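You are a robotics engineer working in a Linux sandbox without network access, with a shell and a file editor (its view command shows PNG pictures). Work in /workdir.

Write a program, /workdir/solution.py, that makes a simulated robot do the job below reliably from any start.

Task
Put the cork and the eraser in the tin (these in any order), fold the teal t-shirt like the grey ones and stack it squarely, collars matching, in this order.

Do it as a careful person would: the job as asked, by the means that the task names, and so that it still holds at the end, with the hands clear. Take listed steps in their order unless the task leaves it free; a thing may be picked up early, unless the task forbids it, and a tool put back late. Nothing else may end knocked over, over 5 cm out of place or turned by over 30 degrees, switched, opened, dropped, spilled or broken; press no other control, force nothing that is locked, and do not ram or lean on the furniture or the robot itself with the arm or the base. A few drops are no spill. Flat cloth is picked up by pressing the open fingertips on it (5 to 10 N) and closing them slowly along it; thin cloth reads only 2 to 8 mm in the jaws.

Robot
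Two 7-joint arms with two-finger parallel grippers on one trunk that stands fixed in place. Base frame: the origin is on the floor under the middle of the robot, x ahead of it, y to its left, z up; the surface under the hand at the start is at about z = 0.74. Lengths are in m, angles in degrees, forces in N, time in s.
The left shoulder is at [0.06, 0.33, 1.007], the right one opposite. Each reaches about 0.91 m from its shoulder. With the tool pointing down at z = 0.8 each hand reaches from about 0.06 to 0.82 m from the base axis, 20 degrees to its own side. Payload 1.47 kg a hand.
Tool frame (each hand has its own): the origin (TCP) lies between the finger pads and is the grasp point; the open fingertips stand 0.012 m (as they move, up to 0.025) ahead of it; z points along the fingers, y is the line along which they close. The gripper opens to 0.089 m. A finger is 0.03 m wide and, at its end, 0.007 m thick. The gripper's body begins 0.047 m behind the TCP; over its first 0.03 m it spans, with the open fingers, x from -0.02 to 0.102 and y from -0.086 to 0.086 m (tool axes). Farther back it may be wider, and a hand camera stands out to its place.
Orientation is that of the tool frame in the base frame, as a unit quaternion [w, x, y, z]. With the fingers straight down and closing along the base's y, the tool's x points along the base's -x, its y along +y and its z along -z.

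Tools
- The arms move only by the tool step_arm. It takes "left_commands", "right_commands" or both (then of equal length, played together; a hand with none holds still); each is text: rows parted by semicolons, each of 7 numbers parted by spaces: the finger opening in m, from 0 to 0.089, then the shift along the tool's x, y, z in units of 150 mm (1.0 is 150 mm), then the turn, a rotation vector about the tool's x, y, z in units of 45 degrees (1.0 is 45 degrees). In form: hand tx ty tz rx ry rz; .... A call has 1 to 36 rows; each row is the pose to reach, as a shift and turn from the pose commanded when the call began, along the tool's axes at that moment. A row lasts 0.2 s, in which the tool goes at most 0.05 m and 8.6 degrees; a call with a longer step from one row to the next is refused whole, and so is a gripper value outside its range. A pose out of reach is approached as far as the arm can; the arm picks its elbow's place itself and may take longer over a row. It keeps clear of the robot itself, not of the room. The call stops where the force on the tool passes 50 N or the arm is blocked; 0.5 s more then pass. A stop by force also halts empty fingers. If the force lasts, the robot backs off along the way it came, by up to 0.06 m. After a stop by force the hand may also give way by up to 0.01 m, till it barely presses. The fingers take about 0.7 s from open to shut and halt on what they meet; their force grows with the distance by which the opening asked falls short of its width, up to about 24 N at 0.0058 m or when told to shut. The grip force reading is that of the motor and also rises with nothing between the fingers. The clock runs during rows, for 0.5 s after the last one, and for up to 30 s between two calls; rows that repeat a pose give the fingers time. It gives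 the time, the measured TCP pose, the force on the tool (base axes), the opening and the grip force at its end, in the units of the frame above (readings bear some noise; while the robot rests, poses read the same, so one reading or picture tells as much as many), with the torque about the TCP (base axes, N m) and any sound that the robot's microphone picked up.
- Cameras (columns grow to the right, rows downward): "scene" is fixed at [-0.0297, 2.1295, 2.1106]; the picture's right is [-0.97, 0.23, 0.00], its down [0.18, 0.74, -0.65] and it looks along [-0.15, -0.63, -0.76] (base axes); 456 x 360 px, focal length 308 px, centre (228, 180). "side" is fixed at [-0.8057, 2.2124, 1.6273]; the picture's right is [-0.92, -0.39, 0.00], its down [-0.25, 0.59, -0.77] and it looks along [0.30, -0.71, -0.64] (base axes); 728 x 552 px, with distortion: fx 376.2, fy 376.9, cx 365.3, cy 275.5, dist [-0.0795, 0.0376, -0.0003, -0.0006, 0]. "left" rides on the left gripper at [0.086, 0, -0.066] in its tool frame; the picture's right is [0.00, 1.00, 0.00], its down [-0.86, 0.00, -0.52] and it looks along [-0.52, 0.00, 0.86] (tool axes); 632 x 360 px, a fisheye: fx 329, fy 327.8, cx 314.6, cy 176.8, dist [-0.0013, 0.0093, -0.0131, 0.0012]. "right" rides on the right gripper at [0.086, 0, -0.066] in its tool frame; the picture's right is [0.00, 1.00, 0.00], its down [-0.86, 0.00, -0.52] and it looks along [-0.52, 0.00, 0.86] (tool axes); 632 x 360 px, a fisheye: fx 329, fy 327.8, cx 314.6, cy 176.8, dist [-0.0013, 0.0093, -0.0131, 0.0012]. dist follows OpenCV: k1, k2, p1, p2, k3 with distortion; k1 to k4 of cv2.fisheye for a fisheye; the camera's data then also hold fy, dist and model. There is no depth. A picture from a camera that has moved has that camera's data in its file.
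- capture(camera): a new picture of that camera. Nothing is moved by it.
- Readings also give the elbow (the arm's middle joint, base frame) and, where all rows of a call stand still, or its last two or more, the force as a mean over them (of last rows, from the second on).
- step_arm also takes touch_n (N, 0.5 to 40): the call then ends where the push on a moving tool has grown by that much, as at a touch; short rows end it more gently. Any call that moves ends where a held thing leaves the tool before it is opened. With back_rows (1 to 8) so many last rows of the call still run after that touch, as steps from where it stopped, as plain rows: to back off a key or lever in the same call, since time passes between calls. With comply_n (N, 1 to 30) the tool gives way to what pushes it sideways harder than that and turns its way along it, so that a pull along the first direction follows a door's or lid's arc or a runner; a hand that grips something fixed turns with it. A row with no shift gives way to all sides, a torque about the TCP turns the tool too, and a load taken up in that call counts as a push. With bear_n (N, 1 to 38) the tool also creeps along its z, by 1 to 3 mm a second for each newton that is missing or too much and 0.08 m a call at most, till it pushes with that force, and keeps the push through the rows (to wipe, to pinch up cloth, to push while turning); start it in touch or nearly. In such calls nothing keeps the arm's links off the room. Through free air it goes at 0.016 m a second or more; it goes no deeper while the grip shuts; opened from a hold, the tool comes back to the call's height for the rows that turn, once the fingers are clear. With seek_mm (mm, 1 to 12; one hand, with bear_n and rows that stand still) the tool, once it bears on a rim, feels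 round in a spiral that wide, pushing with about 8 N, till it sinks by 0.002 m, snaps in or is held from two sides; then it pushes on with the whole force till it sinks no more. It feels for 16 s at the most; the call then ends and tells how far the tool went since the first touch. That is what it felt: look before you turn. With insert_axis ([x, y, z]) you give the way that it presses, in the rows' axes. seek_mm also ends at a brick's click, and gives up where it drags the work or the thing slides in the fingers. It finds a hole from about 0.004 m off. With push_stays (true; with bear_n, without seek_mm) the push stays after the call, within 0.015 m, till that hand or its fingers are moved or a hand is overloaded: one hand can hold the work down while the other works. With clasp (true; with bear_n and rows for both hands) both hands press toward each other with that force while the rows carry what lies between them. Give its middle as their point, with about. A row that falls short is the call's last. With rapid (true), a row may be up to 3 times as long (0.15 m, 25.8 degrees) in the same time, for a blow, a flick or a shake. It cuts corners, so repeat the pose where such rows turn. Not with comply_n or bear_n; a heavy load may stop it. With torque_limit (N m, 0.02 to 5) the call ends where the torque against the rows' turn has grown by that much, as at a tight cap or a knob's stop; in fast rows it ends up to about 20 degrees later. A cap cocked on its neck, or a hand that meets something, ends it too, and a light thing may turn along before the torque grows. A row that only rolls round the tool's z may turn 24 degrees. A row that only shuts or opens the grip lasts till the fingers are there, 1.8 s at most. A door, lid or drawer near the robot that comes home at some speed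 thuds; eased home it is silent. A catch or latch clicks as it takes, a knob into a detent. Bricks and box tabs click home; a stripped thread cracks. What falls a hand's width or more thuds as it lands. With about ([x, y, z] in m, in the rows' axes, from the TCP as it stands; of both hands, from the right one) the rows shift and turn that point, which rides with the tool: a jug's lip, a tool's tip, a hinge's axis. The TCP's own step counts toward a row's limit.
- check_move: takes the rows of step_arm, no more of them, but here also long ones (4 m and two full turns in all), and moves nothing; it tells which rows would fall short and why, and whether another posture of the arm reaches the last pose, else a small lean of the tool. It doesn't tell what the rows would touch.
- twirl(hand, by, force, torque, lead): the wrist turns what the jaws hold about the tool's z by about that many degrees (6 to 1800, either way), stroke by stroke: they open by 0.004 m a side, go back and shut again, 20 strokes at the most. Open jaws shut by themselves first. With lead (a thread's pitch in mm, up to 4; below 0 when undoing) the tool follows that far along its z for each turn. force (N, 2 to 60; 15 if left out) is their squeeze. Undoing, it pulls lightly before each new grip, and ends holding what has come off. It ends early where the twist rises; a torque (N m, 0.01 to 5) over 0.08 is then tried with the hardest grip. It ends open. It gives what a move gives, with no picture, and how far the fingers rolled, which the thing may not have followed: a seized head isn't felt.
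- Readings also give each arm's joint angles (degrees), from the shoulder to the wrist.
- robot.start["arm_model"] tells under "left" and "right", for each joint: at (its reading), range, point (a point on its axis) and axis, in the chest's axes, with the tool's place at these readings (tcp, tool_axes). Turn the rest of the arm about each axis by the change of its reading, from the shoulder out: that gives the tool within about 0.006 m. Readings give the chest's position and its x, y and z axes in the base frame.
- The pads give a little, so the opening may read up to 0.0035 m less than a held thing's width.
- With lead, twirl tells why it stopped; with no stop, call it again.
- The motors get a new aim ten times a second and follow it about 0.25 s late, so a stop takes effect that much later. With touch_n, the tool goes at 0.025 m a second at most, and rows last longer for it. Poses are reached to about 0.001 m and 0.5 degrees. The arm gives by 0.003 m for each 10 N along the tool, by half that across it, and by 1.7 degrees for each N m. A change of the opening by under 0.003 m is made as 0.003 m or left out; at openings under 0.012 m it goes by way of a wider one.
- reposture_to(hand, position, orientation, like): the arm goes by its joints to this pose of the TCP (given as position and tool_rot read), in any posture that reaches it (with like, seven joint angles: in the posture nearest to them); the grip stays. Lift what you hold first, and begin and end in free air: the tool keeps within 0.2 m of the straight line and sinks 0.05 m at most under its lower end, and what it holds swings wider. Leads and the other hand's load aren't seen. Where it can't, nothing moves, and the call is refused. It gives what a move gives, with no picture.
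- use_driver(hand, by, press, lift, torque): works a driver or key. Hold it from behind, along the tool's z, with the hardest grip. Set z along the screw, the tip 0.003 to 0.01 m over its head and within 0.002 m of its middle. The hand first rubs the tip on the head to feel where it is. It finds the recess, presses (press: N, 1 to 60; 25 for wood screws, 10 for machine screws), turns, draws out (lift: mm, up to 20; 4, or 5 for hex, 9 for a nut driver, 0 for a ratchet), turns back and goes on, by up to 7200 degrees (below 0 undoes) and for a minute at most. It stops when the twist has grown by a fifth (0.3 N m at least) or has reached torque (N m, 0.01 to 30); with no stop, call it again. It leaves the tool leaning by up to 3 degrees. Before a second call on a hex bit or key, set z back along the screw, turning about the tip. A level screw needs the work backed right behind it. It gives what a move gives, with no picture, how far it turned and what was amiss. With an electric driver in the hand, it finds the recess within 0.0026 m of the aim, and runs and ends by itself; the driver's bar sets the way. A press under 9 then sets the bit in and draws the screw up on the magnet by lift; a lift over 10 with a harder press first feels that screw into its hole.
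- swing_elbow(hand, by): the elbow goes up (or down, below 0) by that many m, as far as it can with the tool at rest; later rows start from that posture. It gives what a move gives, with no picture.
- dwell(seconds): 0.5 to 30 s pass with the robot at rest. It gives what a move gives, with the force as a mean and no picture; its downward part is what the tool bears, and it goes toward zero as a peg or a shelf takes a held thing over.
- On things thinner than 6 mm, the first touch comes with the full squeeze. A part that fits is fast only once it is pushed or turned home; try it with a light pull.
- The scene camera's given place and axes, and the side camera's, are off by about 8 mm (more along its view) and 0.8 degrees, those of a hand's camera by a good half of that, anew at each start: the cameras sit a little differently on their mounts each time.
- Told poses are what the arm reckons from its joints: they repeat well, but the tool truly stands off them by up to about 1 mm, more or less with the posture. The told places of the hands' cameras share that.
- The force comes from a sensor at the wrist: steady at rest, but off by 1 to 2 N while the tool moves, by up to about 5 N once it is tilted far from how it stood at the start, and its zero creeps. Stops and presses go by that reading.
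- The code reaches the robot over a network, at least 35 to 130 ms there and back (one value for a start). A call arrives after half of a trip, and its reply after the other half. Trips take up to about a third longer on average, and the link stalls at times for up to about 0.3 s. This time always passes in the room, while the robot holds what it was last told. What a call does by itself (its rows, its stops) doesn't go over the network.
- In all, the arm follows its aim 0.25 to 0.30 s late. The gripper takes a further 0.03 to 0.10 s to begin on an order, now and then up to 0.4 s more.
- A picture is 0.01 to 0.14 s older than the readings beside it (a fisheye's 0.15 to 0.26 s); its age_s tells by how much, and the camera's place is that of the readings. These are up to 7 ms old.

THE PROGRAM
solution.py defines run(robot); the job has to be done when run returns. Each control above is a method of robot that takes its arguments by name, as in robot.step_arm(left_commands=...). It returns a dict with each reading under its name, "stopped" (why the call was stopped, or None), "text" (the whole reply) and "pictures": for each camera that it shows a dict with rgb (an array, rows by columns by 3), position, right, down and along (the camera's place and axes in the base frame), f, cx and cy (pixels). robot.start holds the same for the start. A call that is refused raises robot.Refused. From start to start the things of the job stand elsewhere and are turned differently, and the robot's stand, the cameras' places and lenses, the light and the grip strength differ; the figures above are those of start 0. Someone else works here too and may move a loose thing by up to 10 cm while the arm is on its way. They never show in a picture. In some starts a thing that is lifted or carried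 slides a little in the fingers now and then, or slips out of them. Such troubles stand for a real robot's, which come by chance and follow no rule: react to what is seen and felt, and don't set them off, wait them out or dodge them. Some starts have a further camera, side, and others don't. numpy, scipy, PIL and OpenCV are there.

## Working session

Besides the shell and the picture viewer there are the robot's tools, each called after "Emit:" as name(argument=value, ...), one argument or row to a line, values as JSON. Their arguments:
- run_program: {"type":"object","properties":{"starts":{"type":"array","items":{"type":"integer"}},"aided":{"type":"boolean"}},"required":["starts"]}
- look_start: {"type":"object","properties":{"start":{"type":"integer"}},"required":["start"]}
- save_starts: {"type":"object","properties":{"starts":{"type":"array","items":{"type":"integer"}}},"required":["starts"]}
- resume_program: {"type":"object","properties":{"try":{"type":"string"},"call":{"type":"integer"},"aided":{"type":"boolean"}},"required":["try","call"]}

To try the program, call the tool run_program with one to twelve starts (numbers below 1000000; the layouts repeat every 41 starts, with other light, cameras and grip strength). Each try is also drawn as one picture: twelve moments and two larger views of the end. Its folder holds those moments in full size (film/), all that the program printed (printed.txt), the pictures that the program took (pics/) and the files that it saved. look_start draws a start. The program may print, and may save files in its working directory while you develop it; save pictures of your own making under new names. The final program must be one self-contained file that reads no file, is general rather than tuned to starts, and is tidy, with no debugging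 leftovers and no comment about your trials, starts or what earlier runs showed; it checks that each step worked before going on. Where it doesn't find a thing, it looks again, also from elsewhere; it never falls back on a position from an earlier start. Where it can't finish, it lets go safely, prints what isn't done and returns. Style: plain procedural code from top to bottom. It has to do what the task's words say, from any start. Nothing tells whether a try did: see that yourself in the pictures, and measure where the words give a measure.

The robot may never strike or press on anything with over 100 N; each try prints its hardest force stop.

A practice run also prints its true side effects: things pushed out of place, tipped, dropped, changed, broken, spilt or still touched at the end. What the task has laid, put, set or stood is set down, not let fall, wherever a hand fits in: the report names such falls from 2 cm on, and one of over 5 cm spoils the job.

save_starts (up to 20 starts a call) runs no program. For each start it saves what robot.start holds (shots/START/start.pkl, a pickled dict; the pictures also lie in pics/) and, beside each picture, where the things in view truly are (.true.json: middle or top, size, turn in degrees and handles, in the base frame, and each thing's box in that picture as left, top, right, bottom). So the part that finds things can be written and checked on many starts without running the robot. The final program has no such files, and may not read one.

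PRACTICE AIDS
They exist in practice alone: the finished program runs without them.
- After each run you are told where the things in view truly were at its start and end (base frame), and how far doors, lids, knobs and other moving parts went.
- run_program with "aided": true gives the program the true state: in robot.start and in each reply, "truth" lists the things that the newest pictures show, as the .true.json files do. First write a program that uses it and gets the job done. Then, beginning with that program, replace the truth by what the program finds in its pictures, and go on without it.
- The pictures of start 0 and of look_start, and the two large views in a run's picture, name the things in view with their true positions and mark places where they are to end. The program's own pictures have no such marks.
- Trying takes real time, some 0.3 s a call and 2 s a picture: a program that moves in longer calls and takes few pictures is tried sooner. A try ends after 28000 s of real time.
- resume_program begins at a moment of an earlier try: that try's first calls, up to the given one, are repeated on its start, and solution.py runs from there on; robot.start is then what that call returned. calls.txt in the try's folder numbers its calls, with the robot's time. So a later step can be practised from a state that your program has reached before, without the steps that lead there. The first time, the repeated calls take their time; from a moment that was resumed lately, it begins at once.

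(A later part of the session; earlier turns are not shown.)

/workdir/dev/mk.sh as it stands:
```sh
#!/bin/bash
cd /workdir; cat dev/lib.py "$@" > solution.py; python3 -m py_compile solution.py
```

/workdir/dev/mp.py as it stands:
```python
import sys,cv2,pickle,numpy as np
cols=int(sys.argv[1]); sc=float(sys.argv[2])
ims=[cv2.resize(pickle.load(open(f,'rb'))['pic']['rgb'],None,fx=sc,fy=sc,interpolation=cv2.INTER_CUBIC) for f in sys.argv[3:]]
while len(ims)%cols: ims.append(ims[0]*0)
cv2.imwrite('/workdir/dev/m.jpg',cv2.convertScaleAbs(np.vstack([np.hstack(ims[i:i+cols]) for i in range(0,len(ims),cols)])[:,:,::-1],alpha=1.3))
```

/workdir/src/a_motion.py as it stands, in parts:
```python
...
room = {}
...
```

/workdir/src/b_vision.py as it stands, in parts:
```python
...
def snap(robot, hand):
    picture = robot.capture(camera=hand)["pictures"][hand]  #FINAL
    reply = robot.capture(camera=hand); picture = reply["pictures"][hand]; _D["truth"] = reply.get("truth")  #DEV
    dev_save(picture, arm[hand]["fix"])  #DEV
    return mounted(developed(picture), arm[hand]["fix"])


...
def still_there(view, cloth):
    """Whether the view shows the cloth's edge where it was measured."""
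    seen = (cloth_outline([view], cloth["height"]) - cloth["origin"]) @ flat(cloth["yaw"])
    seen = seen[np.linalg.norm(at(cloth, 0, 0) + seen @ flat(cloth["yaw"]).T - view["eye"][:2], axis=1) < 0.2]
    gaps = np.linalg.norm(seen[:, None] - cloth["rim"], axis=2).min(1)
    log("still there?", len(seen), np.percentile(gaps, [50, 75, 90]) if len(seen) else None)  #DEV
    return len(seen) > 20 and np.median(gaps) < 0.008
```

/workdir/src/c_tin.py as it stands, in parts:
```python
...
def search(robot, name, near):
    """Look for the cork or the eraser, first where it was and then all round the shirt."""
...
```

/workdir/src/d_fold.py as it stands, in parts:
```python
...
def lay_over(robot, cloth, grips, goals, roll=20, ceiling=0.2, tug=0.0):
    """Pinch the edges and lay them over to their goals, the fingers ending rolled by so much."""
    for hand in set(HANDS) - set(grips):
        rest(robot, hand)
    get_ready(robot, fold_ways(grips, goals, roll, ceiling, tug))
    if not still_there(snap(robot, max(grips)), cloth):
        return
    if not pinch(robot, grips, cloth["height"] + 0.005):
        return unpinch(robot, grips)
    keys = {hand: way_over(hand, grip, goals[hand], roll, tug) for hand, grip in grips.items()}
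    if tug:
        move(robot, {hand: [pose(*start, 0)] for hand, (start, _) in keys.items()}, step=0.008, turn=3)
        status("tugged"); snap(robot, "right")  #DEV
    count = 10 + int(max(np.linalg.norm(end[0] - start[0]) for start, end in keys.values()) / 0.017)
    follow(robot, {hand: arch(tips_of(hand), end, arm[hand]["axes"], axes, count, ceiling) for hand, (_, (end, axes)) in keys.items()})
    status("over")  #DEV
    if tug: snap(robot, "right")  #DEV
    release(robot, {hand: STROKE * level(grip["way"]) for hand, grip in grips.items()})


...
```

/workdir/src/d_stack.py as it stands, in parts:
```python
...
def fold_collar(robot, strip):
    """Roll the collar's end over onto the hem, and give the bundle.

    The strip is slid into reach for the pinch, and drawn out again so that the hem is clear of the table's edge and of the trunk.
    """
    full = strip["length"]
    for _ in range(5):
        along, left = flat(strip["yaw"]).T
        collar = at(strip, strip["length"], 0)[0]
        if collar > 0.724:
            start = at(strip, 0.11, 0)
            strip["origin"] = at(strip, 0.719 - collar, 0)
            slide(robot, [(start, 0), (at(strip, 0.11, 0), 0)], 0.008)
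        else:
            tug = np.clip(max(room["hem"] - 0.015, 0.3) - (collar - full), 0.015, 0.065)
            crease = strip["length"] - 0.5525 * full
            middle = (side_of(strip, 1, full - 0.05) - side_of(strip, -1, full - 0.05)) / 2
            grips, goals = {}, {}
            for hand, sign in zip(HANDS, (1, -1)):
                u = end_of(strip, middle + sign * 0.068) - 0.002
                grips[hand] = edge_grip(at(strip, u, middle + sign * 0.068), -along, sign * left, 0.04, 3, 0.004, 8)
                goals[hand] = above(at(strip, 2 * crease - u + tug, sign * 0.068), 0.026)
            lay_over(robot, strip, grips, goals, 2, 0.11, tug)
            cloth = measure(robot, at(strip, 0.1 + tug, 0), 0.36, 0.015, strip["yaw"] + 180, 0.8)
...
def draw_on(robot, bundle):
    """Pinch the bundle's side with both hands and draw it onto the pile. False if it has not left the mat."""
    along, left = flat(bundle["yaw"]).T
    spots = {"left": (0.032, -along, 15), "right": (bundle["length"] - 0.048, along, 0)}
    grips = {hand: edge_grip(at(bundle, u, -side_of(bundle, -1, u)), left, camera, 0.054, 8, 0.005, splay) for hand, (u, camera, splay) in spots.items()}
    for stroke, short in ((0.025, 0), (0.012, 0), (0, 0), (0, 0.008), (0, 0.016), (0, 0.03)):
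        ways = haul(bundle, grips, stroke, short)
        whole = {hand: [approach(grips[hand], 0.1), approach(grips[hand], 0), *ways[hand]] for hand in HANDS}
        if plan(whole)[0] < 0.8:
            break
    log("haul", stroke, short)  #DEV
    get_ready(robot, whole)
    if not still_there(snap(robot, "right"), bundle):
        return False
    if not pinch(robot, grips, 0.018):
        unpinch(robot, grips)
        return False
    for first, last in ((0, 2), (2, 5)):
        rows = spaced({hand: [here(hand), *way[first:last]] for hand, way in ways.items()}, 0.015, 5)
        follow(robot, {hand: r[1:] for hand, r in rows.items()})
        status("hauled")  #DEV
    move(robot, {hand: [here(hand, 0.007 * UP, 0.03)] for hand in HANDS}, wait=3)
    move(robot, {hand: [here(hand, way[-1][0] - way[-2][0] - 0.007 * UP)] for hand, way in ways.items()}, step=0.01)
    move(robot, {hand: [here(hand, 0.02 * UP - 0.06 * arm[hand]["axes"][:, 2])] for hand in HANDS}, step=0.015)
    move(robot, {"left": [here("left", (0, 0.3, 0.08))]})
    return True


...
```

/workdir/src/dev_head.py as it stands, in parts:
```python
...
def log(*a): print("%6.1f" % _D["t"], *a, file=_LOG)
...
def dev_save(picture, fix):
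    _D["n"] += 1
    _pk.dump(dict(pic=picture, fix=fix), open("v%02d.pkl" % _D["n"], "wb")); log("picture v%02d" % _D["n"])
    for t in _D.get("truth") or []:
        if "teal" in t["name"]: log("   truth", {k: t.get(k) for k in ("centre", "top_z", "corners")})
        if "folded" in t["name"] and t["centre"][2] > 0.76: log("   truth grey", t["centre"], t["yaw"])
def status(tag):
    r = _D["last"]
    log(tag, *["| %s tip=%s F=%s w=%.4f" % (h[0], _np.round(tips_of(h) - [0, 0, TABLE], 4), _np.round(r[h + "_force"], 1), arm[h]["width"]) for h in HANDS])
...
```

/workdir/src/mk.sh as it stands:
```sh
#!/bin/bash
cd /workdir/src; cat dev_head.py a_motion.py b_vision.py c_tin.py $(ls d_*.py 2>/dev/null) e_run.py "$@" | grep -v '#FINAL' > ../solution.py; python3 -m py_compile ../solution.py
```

View /workdir/dev/m.jpg

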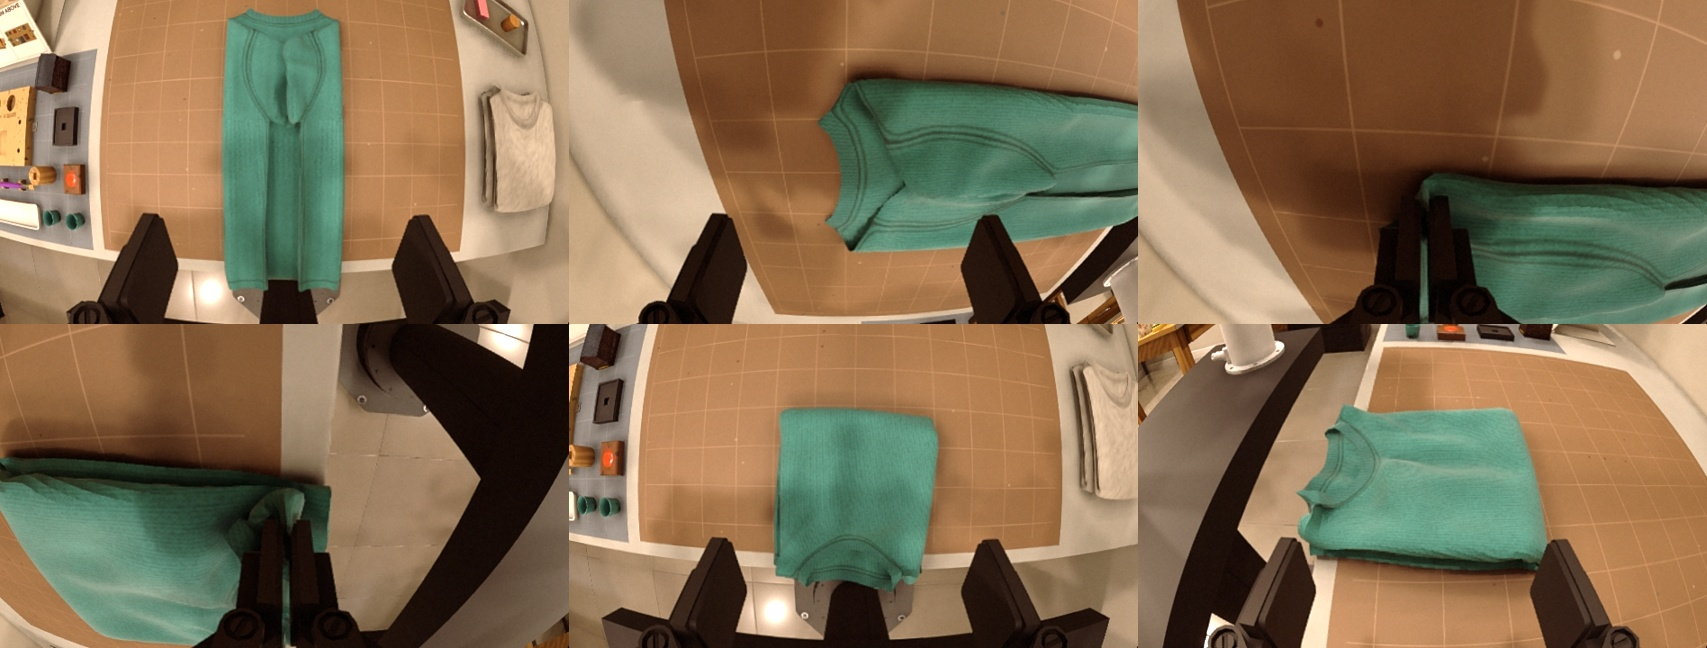

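```bash
cd /workdir/src; python3 - <<'E'
s=open('d_fold.py').read()
s=s.replace('''        status("tugged"); snap(robot, "right")  #DEV
''','''        status("tugged")  #DEV
''').replace('''    if tug: snap(robot, "right")  #DEV
''','')
open('d_fold.py','w').write(s)
s=open('d_stack.py').read()
s=s.replace('''            tug = np.clip(max(room["hem"] - 0.015, 0.3) - (collar - full), 0.015, 0.065)
''','').replace('''    full = strip["length"]
    for _ in range(5):''','''    full, tug = strip["length"], 0.06
    for _ in range(5):''')
s=s.replace('''    for first, last in ((0, 2), (2, 5)):''','''    for first, last in ((0, 2), (2, 3), (3, 4), (4, 5)):''')
s=s.replace('''        status("hauled")  #DEV
''','''        status("hauled"); snap(robot, "right")  #DEV
''').replace('''for hand, way in ways.items()}, step=0.01)
''','''for hand, way in ways.items()}, step=0.01)
    status("stroked"); snap(robot, "right")  #DEV
''')
open('d_stack.py','w').write(s)
E
./mk.sh
```

```text
(no output)
```

Emit:
run_program(
  starts=[19,15,11,4],
  aided=true,
)

```text
start 19: the program ran to its end; ended at 314 s after 169 calls; force stops 0; side effects: none; picture: runs/037_start19/film.png
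truly, at the start (base frame, m): cork middle [0.479, -0.307, 0.757], turned -143.0 degrees; tin top [0.665, -0.447, 0.744], turned -74.0 degrees; eraser middle [0.447, 0.236, 0.748], turned -69.0 degrees; teal t-shirt middle [0.471, -0.03, 0.742], its own corners (two of the hem, then the upper outer ends) [[0.24, -0.196, 0.742], [0.239, 0.137, 0.742], [0.586, 0.223, 0.743], [0.586, -0.282, 0.743]], the middle of its top edge [0.674, -0.03, 0.742], 100% lying open; folded grey t-shirt middle [0.4, -0.467, 0.771], turned -82.0 degrees; folded grey t-shirt middle [0.412, -0.456, 0.75], turned -84.0 degrees; tin middle [0.665, -0.447, 0.75], turned -74.0 degrees; palette middle [0.343, 0.333, 0.749], turned -90.0 degrees; thimble cup middle [0.27, 0.331, 0.753], turned -90.0 degrees; model cradle middle [0.436, 0.36, 0.747], turned -90.0 degrees; wooden painting handle middle [0.348, 0.403, 0.768], turned -90.0 degrees
truly, at the end (base frame, m): cork middle [0.675, -0.477, 0.761], turned -159.0 degrees; tin top [0.665, -0.447, 0.744], turned -74.0 degrees; eraser middle [0.661, -0.411, 0.752], turned 173.0 degrees; teal t-shirt middle [0.383, -0.468, 0.792], its own corners (two of the hem, then the upper outer ends) [[0.48, -0.412, 0.792], [0.49, -0.502, 0.791], [0.394, -0.418, 0.8], [0.397, -0.403, 0.803]], the middle of its top edge [0.486, -0.445, 0.79], 28% lying open; wooden painting handle middle [0.348, 0.403, 0.768], turned -90.0 degrees; thimble cup middle [0.27, 0.393, 0.753], turned -90.0 degrees; purple brush middle [0.324, 0.516, 0.756], turned 1.0 degrees; thimble cup middle [0.27, 0.331, 0.753], turned -90.0 degrees; palette middle [0.343, 0.333, 0.749], turned -90.0 degrees; drip tray middle [0.265, 0.529, 0.746], turned -90.0 degrees; folded grey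 t-shirt middle [0.403, -0.481, 0.771], turned -80.0 degrees; model cradle middle [0.436, 0.36, 0.747], turned -90.0 degrees; folded grey t-shirt middle [0.412, -0.458, 0.75], turned -84.0 degrees; coal store middle [0.532, 0.39, 0.774], turned -90.0 degrees; red round brush middle [0.282, 0.722, 0.756], turned 1.0 degrees; red round brush middle [0.324, 0.722, 0.756], turned 1.0 degrees

start 15: the program ran to its end; ended at 388 s after 211 calls; force stops 0; side effects: none; picture: runs/037_start15/film.png
truly, at the start (base frame, m): cork middle [0.438, -0.161, 0.757], turned -109.0 degrees; tin top [0.797, -0.28, 0.744], turned -110.0 degrees; eraser middle [0.433, 0.346, 0.748], turned -50.0 degrees; teal t-shirt middle [0.521, 0.07, 0.742], its own corners (two of the hem, then the upper outer ends) [[0.29, -0.097, 0.742], [0.29, 0.236, 0.742], [0.636, 0.322, 0.743], [0.636, -0.182, 0.743]], the middle of its top edge [0.724, 0.07, 0.742], 100% lying open; folded grey t-shirt middle [0.533, -0.335, 0.771], turned -65.0 degrees; folded grey t-shirt middle [0.54, -0.329, 0.75], turned -67.0 degrees; palette middle [0.393, 0.433, 0.749], turned -90.0 degrees; thimble cup middle [0.32, 0.431, 0.753], turned -90.0 degrees; model cradle middle [0.486, 0.46, 0.747], turned -90.0 degrees; wooden painting handle middle [0.398, 0.503, 0.768], turned -90.0 degrees; coal store middle [0.582, 0.49, 0.774], turned -90.0 degrees; thimble cup middle [0.32, 0.493, 0.753], turned -90.0 degrees
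truly, at the end (base frame, m): cork middle [0.786, -0.309, 0.761], turned -130.0 degrees; tin top [0.797, -0.28, 0.744], turned -110.0 degrees; eraser middle [0.81, -0.245, 0.752], turned -84.0 degrees; teal t-shirt middle [0.515, -0.323, 0.793], its own corners (two of the hem, then the upper outer ends) [[0.583, -0.243, 0.792], [0.612, -0.311, 0.792], [0.53, -0.309, 0.801], [0.532, -0.313, 0.802]], the middle of its top edge [0.62, -0.288, 0.783], 27% lying open; thimble cup middle [0.32, 0.431, 0.753], turned -90.0 degrees; thimble cup middle [0.32, 0.493, 0.753], turned -90.0 degrees; wooden painting handle middle [0.398, 0.503, 0.768], turned -90.0 degrees; palette middle [0.393, 0.433, 0.749], turned -90.0 degrees; folded grey t-shirt middle [0.536, -0.339, 0.771], turned -64.0 degrees; folded grey t-shirt middle [0.54, -0.33, 0.75], turned -67.0 degrees; model cradle middle [0.486, 0.46, 0.747], turned -90.0 degrees; purple brush middle [0.374, 0.616, 0.756], turned 1.0 degrees; drip tray middle [0.315, 0.629, 0.746], turned -90.0 degrees; coal store middle [0.582, 0.49, 0.774], turned -90.0 degrees
Stopped, as the t-shirt does not lie squarely on the pile. Not done: stack it on the grey ones.

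start 11: the program ran to its end; ended at 298 s after 159 calls; force stops 0; side effects: none; picture: runs/037_start11/film.png
truly, at the start (base frame, m): cork middle [0.32, -0.166, 0.757], turned -106.0 degrees; tin top [0.652, -0.258, 0.744], turned -89.0 degrees; eraser middle [0.432, 0.353, 0.748], turned -26.0 degrees; teal t-shirt middle [0.471, 0.07, 0.742], its own corners (two of the hem, then the upper outer ends) [[0.24, -0.097, 0.742], [0.24, 0.236, 0.742], [0.586, 0.322, 0.743], [0.586, -0.182, 0.743]], the middle of its top edge [0.674, 0.07, 0.742], 100% lying open; folded grey t-shirt middle [0.364, -0.332, 0.771], turned -108.0 degrees; folded grey t-shirt middle [0.373, -0.33, 0.75], turned -111.0 degrees; tin middle [0.652, -0.258, 0.75], turned -89.0 degrees; palette middle [0.343, 0.433, 0.749], turned -90.0 degrees; model cradle middle [0.436, 0.46, 0.747], turned -90.0 degrees
truly, at the end (base frame, m): cork middle [0.653, -0.288, 0.761], turned -135.0 degrees; tin top [0.652, -0.258, 0.744], turned -89.0 degrees; eraser middle [0.649, -0.219, 0.752], turned -81.0 degrees; teal t-shirt middle [0.352, -0.325, 0.792], its own corners (two of the hem, then the upper outer ends) [[0.46, -0.313, 0.792], [0.433, -0.399, 0.791], [0.376, -0.295, 0.802], [0.371, -0.271, 0.806]], the middle of its top edge [0.459, -0.357, 0.788], 29% lying open; folded grey t-shirt middle [0.36, -0.352, 0.771], turned -105.0 degrees; folded grey t-shirt middle [0.372, -0.337, 0.75], turned -109.0 degrees; thimble cup middle [0.27, 0.431, 0.753], turned -90.0 degrees; wooden painting handle middle [0.348, 0.503, 0.768], turned -90.0 degrees; palette middle [0.343, 0.433, 0.749], turned -90.0 degrees; thimble cup middle [0.27, 0.493, 0.753], turned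 -90.0 degrees; model cradle middle [0.436, 0.46, 0.747], turned -90.0 degrees; purple brush middle [0.324, 0.616, 0.756], turned 1.0 degrees; coal store middle [0.532, 0.49, 0.774], turned -90.0 degrees; drip tray middle [0.265, 0.629, 0.746], turned -90.0 degrees; tin middle [0.652, -0.258, 0.75], turned -89.0 degrees

start 4: the program ran to its end; ended at 292 s after 157 calls; force stops 0; side effects: none; picture: runs/037_start4/film.png
truly, at the start (base frame, m): cork middle [0.368, -0.191, 0.757], turned -69.0 degrees; tin top [0.693, -0.264, 0.744], turned -106.0 degrees; eraser middle [0.452, 0.342, 0.748], turned -131.0 degrees; teal t-shirt middle [0.471, 0.07, 0.742], its own corners (two of the hem, then the upper outer ends) [[0.24, -0.096, 0.742], [0.239, 0.237, 0.742], [0.586, 0.323, 0.743], [0.586, -0.182, 0.743]], the middle of its top edge [0.674, 0.07, 0.742], 100% lying open; folded grey t-shirt middle [0.386, -0.371, 0.771], turned -93.0 degrees; folded grey t-shirt middle [0.396, -0.371, 0.75], turned -95.0 degrees; model cradle middle [0.436, 0.46, 0.747], turned -90.0 degrees; coal store middle [0.532, 0.49, 0.774], turned -90.0 degrees; palette middle [0.343, 0.433, 0.749], turned -90.0 degrees; tin middle [0.693, -0.264, 0.75], turned -106.0 degrees; wooden painting handle middle [0.348, 0.503, 0.768], turned -90.0 degrees; thimble cup middle [0.27, 0.431, 0.753], turned -90.0 degrees; thimble cup middle [0.27, 0.493, 0.753], turned -90.0 degrees
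truly, at the end (base frame, m): cork middle [0.684, -0.289, 0.761], turned -91.0 degrees; tin top [0.694, -0.264, 0.744], turned -106.0 degrees; eraser middle [0.703, -0.227, 0.752], turned -171.0 degrees; teal t-shirt middle [0.379, -0.37, 0.794], its own corners (two of the hem, then the upper outer ends) [[0.474, -0.344, 0.792], [0.467, -0.405, 0.789], [0.411, -0.32, 0.799], [0.399, -0.32, 0.798]], the middle of its top edge [0.492, -0.377, 0.783], 27% lying open; folded grey t-shirt middle [0.386, -0.373, 0.771], turned -92.0 degrees; folded grey t-shirt middle [0.396, -0.371, 0.75], turned -95.0 degrees; thimble cup middle [0.27, 0.431, 0.753], turned -90.0 degrees; wooden painting handle middle [0.348, 0.503, 0.768], turned -90.0 degrees; palette middle [0.343, 0.433, 0.749], turned -90.0 degrees; thimble cup middle [0.27, 0.493, 0.753], turned -90.0 degrees; model cradle middle [0.436, 0.46, 0.747], turned -90.0 degrees; purple brush middle [0.324, 0.616, 0.756], turned 1.0 degrees; coal store middle [0.532, 0.49, 0.774], turned -90.0 degrees; drip tray middle [0.265, 0.629, 0.746], turned -90.0 degrees; tin middle [0.694, -0.264, 0.75], turned -106.0 degrees
```

```bash
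cd /workdir; cat > dev/sl.py <<'E'
import sys,re
# sl.py run from_tag : short log
L=open(sys.argv[1]+'/log.txt').read().split('\n'); on=len(sys.argv)<3; out=[]
for l in L:
    if not on and sys.argv[2] in l: on=True
    if not on: continue
    if ' plan ' in l and re.search(r"\] 0\.0\d gap",l): continue
    if '   left ' in l or '   end ' in l or 'still there' in l: continue
    l=re.sub(r"\| l tip=\[0\.(3|29)\d* +0\.4[12]\d* +0\.28\d* *\] F=\[[^\]]*\] w=\S+ ","",l)
    if 'picture v' in l: out.append(l[:6]+l[-4:]); continue
    if '   truth {' in l:
        m=eval(l[l.index('{'):]); out[-1]+=' teal %s top %s'%(m['centre'][:2],m['top_z']); continue
    if 'truth grey' in l: out[-1]+=' grey '+l.split('grey')[1]; continue
    out.append(re.sub(' +',' ',l)[:210])
print('\n'.join(out))
E
for s in 11 15; do echo "--- $s"; python3 dev/sl.py runs/037_start$s "checkpoint strip"; done; grep -h '!!' runs/037_*/log.txt
```

```text
--- 11
 179.8 == checkpoint strip
 188.7 v21 teal [0.467, 0.067] top 0.776
 193.2 pressed | l tip=[0.6621 0.1386 0.0041] F=[0. 0.3 5.9] w=0.0403 | r tip=[0.6595 0.0053 0.0041] F=[-0.5 -0.7 5.7] w=0.0395
 195.8 pinched | l tip=[0.6447 0.138 0.0051] F=[2.1 0.1 6.6] w=0.0021 | r tip=[0.6406 0.0057 0.0052] F=[1.2 0.2 5.5] w=0.0060
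 198.1 tugged | l tip=[0.6993 0.1405 0.0088] F=[ 0.1 -0.7 0.5] w=0.0021 | r tip=[0.6956 0.0031 0.0074] F=[-0.3 0.5 0.5] w=0.0029
 205.5 over | l tip=[0.2858 0.1359 0.0265] F=[ 0.6 -0.9 0.7] w=0.0021 | r tip=[0.2915 0.0019 0.0264] F=[0.4 0.1 0.4] w=0.0029
 218.8 v22 teal [0.375, 0.065] top 0.777
 218.8 cloth [0.4729 0.0608] yaw 175.8 len 0.2234 half 0.0970
 218.8 == checkpoint bundle
 220.9 v23 teal [0.375, 0.065] top 0.777 grey  [0.364, -0.332, 0.771] -108.0
 222.2 v24 teal [0.375, 0.065] top 0.777 grey  [0.364, -0.332, 0.771] -108.0
 222.2 pile {'middle': array([ 0.3648, -0.3334]), 'yaw': -16.904255169459333, 'height': 0.028555251649628036, 'size': array([0.2209, 0.1808]), 'score': 0.6747378002952144}
 232.5 pressed | r tip=[0.3621 0.0699 0.0132] F=[-0.3 0. 3.3] w=0.0803
 240.3 slid | r tip=[ 0.499 -0.0313 0.0098] F=[-1.5 0.3 4.4] w=0.0811
 248.0 v25 teal [0.487, -0.024] top 0.775 grey  [0.364, -0.332, 0.771] -108.0
 248.0 cloth [0.4154 0.045 ] yaw -45.3 len 0.2252 half 0.0960
 248.0 == checkpoint staged
 248.0 haul 0.025 0
 253.3 v26 teal [0.487, -0.024] top 0.775 grey  [0.364, -0.332, 0.771] -108.0
 260.4 pressed | l tip=[ 0.3845 -0.0345 0.0078] F=[-1.3 0.8 5.7] w=0.0541 | r tip=[ 0.4896 -0.1304 0.0045] F=[-1.5 -1. 5.5] w=0.0549
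 263.1 pinched | l tip=[ 0.4045 -0.0179 0.0095] F=[-0.6 -2.3 5.7] w=0.0075 | r tip=[ 0.5086 -0.1127 0.0077] F=[-1.4 -1. 5.5] w=0.0073
 265.3 hauled | l tip=[ 0.3659 -0.0474 0.0941] F=[ 1.1 -1.2 0.2] w=0.0075 | r tip=[ 0.4708 -0.1472 0.0946] F=[-1.1 0.9 -0.4] w=0.0073
 265.3 v27 teal [0.442, -0.067] top 0.869 grey  [0.364, -0.332, 0.771] -108.0
 268.9 hauled | l tip=[ 0.3041 -0.2577 0.0961] F=[ 2.8 0.1 -0.2] w=0.0073 | r tip=[ 0.4409 -0.3052 0.0982] F=[-1.3 0.4 -0.5] w=0.0073
 268.9 v28 teal [0.38, -0.241] top 0.864 grey  [0.364, -0.332, 0.771] -108.0
 270.9 hauled | l tip=[ 0.279 -0.3361 0.0827] F=[ 3.4 -0.9 0.2] w=0.0073 | r tip=[ 0.4174 -0.3818 0.0823] F=[-1.6 0.6 -0.1] w=0.0073
 270.9 v29 teal [0.357, -0.309] top 0.848 grey  [0.36, -0.351, 0.771] -105.0
 272.2 hauled | l tip=[ 0.2747 -0.3532 0.0638] F=[3.3 0.1 0.8] w=0.0073 | r tip=[ 0.4126 -0.4005 0.0574] F=[-1.7 1.5 1.2] w=0.0073
 272.2 v30 teal [0.354, -0.318] top 0.828 grey  [0.36, -0.352, 0.771] -105.0
 274.9 stroked | l tip=[ 0.2668 -0.3777 0.0712] F=[1.7 0.4 0.2] w=0.0299 | r tip=[ 0.4049 -0.4243 0.0647] F=[0. 0.1 0.2] w=0.0299
 274.9 v31 teal [0.352, -0.325] top 0.818 grey  [0.36, -0.352, 0.771] -105.0
 276.3 !! the right forearm leant on something, up to 25 N
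 276.3 play ended: short 0.0501 stopped in row 4 (right hand): the arm was blocked (forearm on something outside); the commanded pose is now the measured one
 278.8 == checkpoint drawn
 284.2 !! the right forearm leant on something, up to 36 N
 284.2 play ended: short 0.0261 stopped in row 1 (right hand): the arm was blocked (forearm on something outside); the commanded pose is now the measured one
 287.8 v32 teal [0.352, -0.325] top 0.818 grey  [0.36, -0.352, 0.771] -105.0
 287.8 stacked [ 0.2554 -0.3012] yaw -15.5 len 0.2264 half 0.0967
 287.8 OFF [-0.0008 0.0019] 1.450290469442466
 290.9 v33 teal [0.352, -0.325] top 0.818 grey  [0.36, -0.352, 0.771] -105.0

--- 15
 179.8 == checkpoint strip
 188.7 pressed | r tip=[0.3962 0.0701 0.0053] F=[0.5 0.1 3.3] w=0.0806
 189.8 slid | r tip=[0.3849 0.07 0.005 ] F=[ 1.6 -0.1 4.2] w=0.0806
 197.5 v21 teal [0.507, 0.071] top 0.77
 197.5 cloth [0.2745 0.0684] yaw 0.6 len 0.4446 half 0.0940
 206.7 v22 teal [0.507, 0.071] top 0.77 grey  [0.533, -0.335, 0.771] -65.0
 212.2 pressed | l tip=[0.6971 0.142 0.0035] F=[-2. 0.2 6.3] w=0.0403 | r tip=[0.7013 0.0073 0.0047] F=[-0.3 -0.9 5.3] w=0.0403
 214.9 pinched | l tip=[0.6791 0.1412 0.0049] F=[ 0.9 -0.9 6.7] w=0.0068 | r tip=[0.6833 0.0084 0.0055] F=[1.2 0.3 5.6] w=0.0050
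 218.5 tugged | l tip=[0.7331 0.1442 0.0078] F=[-0.2 -1.5 1.4] w=0.0036 | r tip=[0.7393 0.0067 0.0087] F=[-0.6 0.3 1.6] w=0.0029
 225.9 over | l tip=[0.3282 0.1385 0.0258] F=[-0.4 -1.2 1. ] w=0.0032 | r tip=[0.326 0.0019 0.0255] F=[0.2 0.3 1. ] w=0.0029
 239.8 v23 teal [0.409, 0.068] top 0.774
 239.8 cloth [0.5081 0.0684] yaw 181.0 len 0.2144 half 0.0919
 239.8 == checkpoint bundle
 242.5 v24 teal [0.409, 0.068] top 0.774 grey  [0.533, -0.335, 0.771] -65.0
 243.9 v25 teal [0.409, 0.068] top 0.774 grey  [0.533, -0.335, 0.771] -65.0
 243.9 pile {'middle': array([ 0.5326, -0.3347]), 'yaw': 26.321234364338267, 'height': 0.03084412026820688, 'size': array([0.2195, 0.1797]), 'score': 0.7738308069841809}
 257.5 pressed | r tip=[0.4008 0.0671 0.0124] F=[ 0.2 -0.6 2.5] w=0.0799
 267.4 slid | r tip=[ 0.4235 -0.0231 0.0104] F=[-0.6 0.2 3.6] w=0.0803
 273.0 v26 teal [0.421, -0.03] top 0.773 grey  [0.533, -0.335, 0.771] -65.0
 273.0 cloth [ 0.3236 -0.0568] yaw 15.6 len 0.2176 half 0.0914
 284.4 pressed | r tip=[ 0.4289 -0.0272 0.0111] F=[ 0.2 -0.8 3.8] w=0.0803
 285.6 slid | r tip=[ 0.4233 -0.0231 0.0106] F=[ 0.4 -1. 3.3] w=0.0799
 293.7 v27 teal [0.416, -0.027] top 0.773 grey  [0.533, -0.335, 0.771] -65.0
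 293.7 cloth [ 0.3169 -0.0412] yaw 8.1 len 0.2175 half 0.0908
 293.7 == checkpoint staged
 293.7 haul 0 0.03
 293.7 plan ['left', 'right'] 0.82 gap 0.008 wall 0.044 faults 0.00 0.00
 297.9 plan ['left', 'right'] 0.82 gap 0.008 wall 0.044 faults 0.00 0.00
 303.4 v28 teal [0.416, -0.027] top 0.773 grey  [0.533, -0.335, 0.771] -65.0
 310.0 pressed | l tip=[ 0.3612 -0.1033 0.0078] F=[-1.2 0.1 4.7] w=0.0544 | r tip=[ 0.4949 -0.0884 0.004 ] F=[-0.4 -1.9 6.4] w=0.0540
 312.6 pinched | l tip=[ 0.3592 -0.0777 0.0094] F=[ 1.1 -1.8 5.7] w=0.0094 | r tip=[ 0.4915 -0.0619 0.0081] F=[-0.8 -2.2 5.9] w=0.0072
 314.9 hauled | l tip=[ 0.3603 -0.127 0.096 ] F=[ 1.7 -0.4 1. ] w=0.0086 | r tip=[ 0.4968 -0.1131 0.0967] F=[-1.8 -0.5 -0.1] w=0.0072
 314.9 v29 teal [0.421, -0.091] top 0.872 grey  [0.533, -0.335, 0.771] -65.0
 317.8 hauled | l tip=[ 0.4239 -0.2842 0.0995] F=[ 2.2 -1.2 2.3] w=0.0079 | r tip=[ 0.552 -0.2353 0.1001] F=[-2.3 -1.8 0.7] w=0.0068
 317.8 v30 teal [0.474, -0.239] top 0.872 grey  [0.533, -0.335, 0.771] -65.0
 319.8 hauled | l tip=[ 0.458 -0.3571 0.0843] F=[ 2.8 -1.4 1.8] w=0.0079 | r tip=[ 0.5872 -0.3087 0.0847] F=[-2.8 -1.8 0.6] w=0.0068
 319.8 v31 teal [0.5, -0.294] top 0.857 grey  [0.536, -0.339, 0.771] -64.0
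 321.1 hauled | l tip=[ 0.467 -0.3751 0.0654] F=[ 2.4 -0.8 2.3] w=0.0079 | r tip=[ 0.5954 -0.325 0.0591] F=[-3. -1.7 1.7] w=0.0072
 321.1 v32 teal [0.506, -0.307] top 0.831 grey  [0.536, -0.339, 0.771] -64.0
 323.9 stroked | l tip=[ 0.4653 -0.3763 0.0738] F=[-0.3 -2.2 2. ] w=0.0299 | r tip=[ 0.607 -0.3475 0.0671] F=[ 0. -1.3 0.7] w=0.0299
 323.9 v33 teal [0.507, -0.311] top 0.833 grey  [0.536, -0.339, 0.771] -64.0
 328.5 == checkpoint drawn
 337.0 v34 teal [0.508, -0.313] top 0.813 grey  [0.536, -0.339, 0.771] -64.0
 337.0 stacked [ 0.4182 -0.3593] yaw 23.2 len 0.2186 half 0.0869
 337.0 OFF [-0.0043 0.0227] -3.1231524224240985
 345.7 pressed | r tip=[ 0.5192 -0.3158 0.0549] F=[-0.2 -0.3 3. ] w=0.0803
 347.0 slid | r tip=[ 0.5323 -0.3342 0.0538] F=[-0.5 0.3 2.3] w=0.0803
 351.9 v35 teal [0.511, -0.317] top 0.815 grey  [0.536, -0.339, 0.771] -64.0
 351.9 stacked [ 0.4197 -0.3595] yaw 21.7 len 0.2206 half 0.0864
 351.9 OFF [-0.0023 0.019 ] -4.626789116926428
 361.3 pressed | r tip=[ 0.522 -0.3186 0.0517] F=[-0.2 -0.5 3.3] w=0.0799
 362.5 slid | r tip=[ 0.5322 -0.3355 0.0516] F=[-0.4 0.4 2.5] w=0.0799
 367.6 v36 teal [0.514, -0.321] top 0.822 grey  [0.536, -0.339, 0.771] -64.0
 367.6 stacked [ 0.4217 -0.3594] yaw 21.2 len 0.2217 half 0.0897
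 367.6 OFF [0. 0.0172] -5.097616556599018
 376.1 pressed | r tip=[ 0.5258 -0.3191 0.0507] F=[ 0. -0.3 3.3] w=0.0799
 377.4 slid | r tip=[ 0.5325 -0.3343 0.0502] F=[-0.7 0.4 2.7] w=0.0803
 382.7 v37 teal [0.515, -0.323] top 0.827 grey  [0.536, -0.339, 0.771] -64.0
 382.7 stacked [ 0.4237 -0.3585] yaw 20.8 len 0.2204 half 0.0920
 382.7 OFF [0.0016 0.0163] -5.540461420612946

 276.3 !! the right forearm leant on something, up to 25 N
 284.2 !! the right forearm leant on something, up to 36 N
```

```bash
cd /workdir; for s in 19 4; do echo "--- $s"; python3 dev/sl.py runs/037_start$s "checkpoint staged"; done; python3 dev/mp.py 4 0.72 runs/037_start11/v2[7-9].pkl runs/037_start11/v3[0-3].pkl runs/037_start11/v22.pkl $(ls runs/037_start19/v*.pkl | tail -2) $(ls runs/037_start4/v*.pkl | tail -2) runs/037_start15/v3[347].pkl runs/037_start15/v23.pkl
```

```text
--- 19
 265.5 == checkpoint staged
 265.5 haul 0 0
 265.5 plan ['left', 'right'] 0.41 gap 0.027 wall 0.079 faults 0.16 0.00
 270.6 v27 teal [0.378, -0.129] top 0.772 grey  [0.4, -0.467, 0.771] -82.0
 277.2 pressed | l tip=[ 0.2982 -0.1863 0.0075] F=[-1.7 0.8 5.7] w=0.0548 | r tip=[ 0.4239 -0.2184 0.0043] F=[-2.8 0. 5.9] w=0.0540
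 279.9 pinched | l tip=[ 0.3068 -0.1621 0.0097] F=[ 0.6 -1.9 6.4] w=0.0081 | r tip=[ 0.4315 -0.1933 0.0075] F=[-1.1 -1.3 5.3] w=0.0070
 282.2 hauled | l tip=[ 0.2887 -0.2057 0.0984] F=[ 2.2 -0.8 0. ] w=0.0081 | r tip=[ 0.4159 -0.2437 0.101 ] F=[-2.5 0.9 -1.1] w=0.0067
 282.2 v28 teal [0.359, -0.192] top 0.873 grey  [0.4, -0.467, 0.771] -82.0
 285.8 hauled | l tip=[ 0.3172 -0.4185 0.1032] F=[1.6 0.8 0.1] w=0.0070 | r tip=[ 0.4501 -0.4061 0.1044] F=[-2.8 0.3 -0.2] w=0.0067
 285.8 v29 teal [0.375, -0.376] top 0.87 grey  [0.4, -0.467, 0.771] -82.0
 287.8 hauled | l tip=[ 0.3302 -0.4989 0.0896] F=[2. 0.7 0.5] w=0.0070 | r tip=[ 0.4629 -0.4848 0.0887] F=[-3.4 0. 0.7] w=0.0067
 287.8 v30 teal [0.385, -0.445] top 0.856 grey  [0.403, -0.481, 0.771] -80.0
 289.2 hauled | l tip=[ 0.3324 -0.5167 0.0686] F=[2.6 0.9 0.6] w=0.0070 | r tip=[ 0.4661 -0.5043 0.0625] F=[-3.6 0. 1.3] w=0.0067
 289.2 v31 teal [0.387, -0.457] top 0.835 grey  [0.403, -0.481, 0.771] -80.0
 292.0 stroked | l tip=[ 0.3308 -0.5184 0.0784] F=[-0.8 0.4 0.5] w=0.0303 | r tip=[ 0.4708 -0.5283 0.0715] F=[-0.3 -0.3 0.9] w=0.0300
 292.0 v32 teal [0.383, -0.465] top 0.835 grey  [0.403, -0.481, 0.771] -80.0
 296.4 == checkpoint drawn
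 304.9 v33 teal [0.383, -0.468] top 0.818 grey  [0.403, -0.481, 0.771] -80.0
 304.9 stacked [ 0.2872 -0.4893] yaw 9.7 len 0.2161 half 0.0935
 304.9 OFF [-0.0071 -0.0028] 0.4421463114447981
 307.6 v34 teal [0.383, -0.468] top 0.818 grey  [0.403, -0.481, 0.771] -80.0

--- 4
 239.4 == checkpoint staged
 239.4 haul 0.025 0
 245.9 v26 teal [0.427, -0.036] top 0.774 grey  [0.386, -0.371, 0.771] -93.0
 253.5 pressed | l tip=[ 0.3315 -0.0633 0.0079] F=[-3.3 1.3 6.4] w=0.0551 | r tip=[ 0.4582 -0.1309 0.0043] F=[-0.5 0. 4.8] w=0.0541
 256.1 pinched | l tip=[ 0.3465 -0.0418 0.0101] F=[-0.3 -1.8 6.2] w=0.0082 | r tip=[ 0.472 -0.1089 0.0071] F=[-1.2 -1.4 5.6] w=0.0109
 258.3 hauled | l tip=[ 0.3163 -0.0796 0.0984] F=[ 1.5 -0.8 0. ] w=0.0075 | r tip=[ 0.444 -0.1531 0.0993] F=[-1.6 1.1 -0.6] w=0.0099
 258.3 v27 teal [0.396, -0.092] top 0.877 grey  [0.386, -0.371, 0.771] -93.0
 262.1 hauled | l tip=[ 0.3067 -0.3075 0.1023] F=[2.7 0.2 0.1] w=0.0071 | r tip=[ 0.4539 -0.3141 0.1025] F=[-1.7 -0.8 -0.1] w=0.0092
 262.1 v28 teal [0.382, -0.277] top 0.875 grey  [0.386, -0.371, 0.771] -93.0
 264.0 hauled | l tip=[ 0.3053 -0.3867 0.0871] F=[2. 0.2 0.1] w=0.0071 | r tip=[ 0.4514 -0.3928 0.0875] F=[-1.7 -1. -0.5] w=0.0092
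 264.0 v29 teal [0.381, -0.346] top 0.86 grey  [0.386, -0.373, 0.771] -92.0
 265.3 hauled | l tip=[ 0.3046 -0.4076 0.0675] F=[2. 0.7 0.4] w=0.0071 | r tip=[ 0.4507 -0.4144 0.0615] F=[-1.6 -0.3 0.3] w=0.0092
 265.3 v30 teal [0.38, -0.36] top 0.836 grey  [0.386, -0.373, 0.771] -92.0
 268.0 stroked | l tip=[ 0.3029 -0.432 0.0762] F=[0.9 0.5 0. ] w=0.0303 | r tip=[ 0.4503 -0.4392 0.0695] F=[-0.5 -1. -0.2] w=0.0303
 268.0 v31 teal [0.379, -0.37] top 0.822 grey  [0.386, -0.373, 0.771] -92.0
 273.1 == checkpoint drawn
 282.0 v32 teal [0.379, -0.37] top 0.822 grey  [0.386, -0.373, 0.771] -92.0
 282.0 stacked [ 0.2798 -0.3622] yaw -3.7 len 0.2234 half 0.0918
 282.0 OFF [0.0046 0.0002] -2.162474491119635
 285.1 v33 teal [0.379, -0.37] top 0.822 grey  [0.386, -0.373, 0.771] -92.0
```

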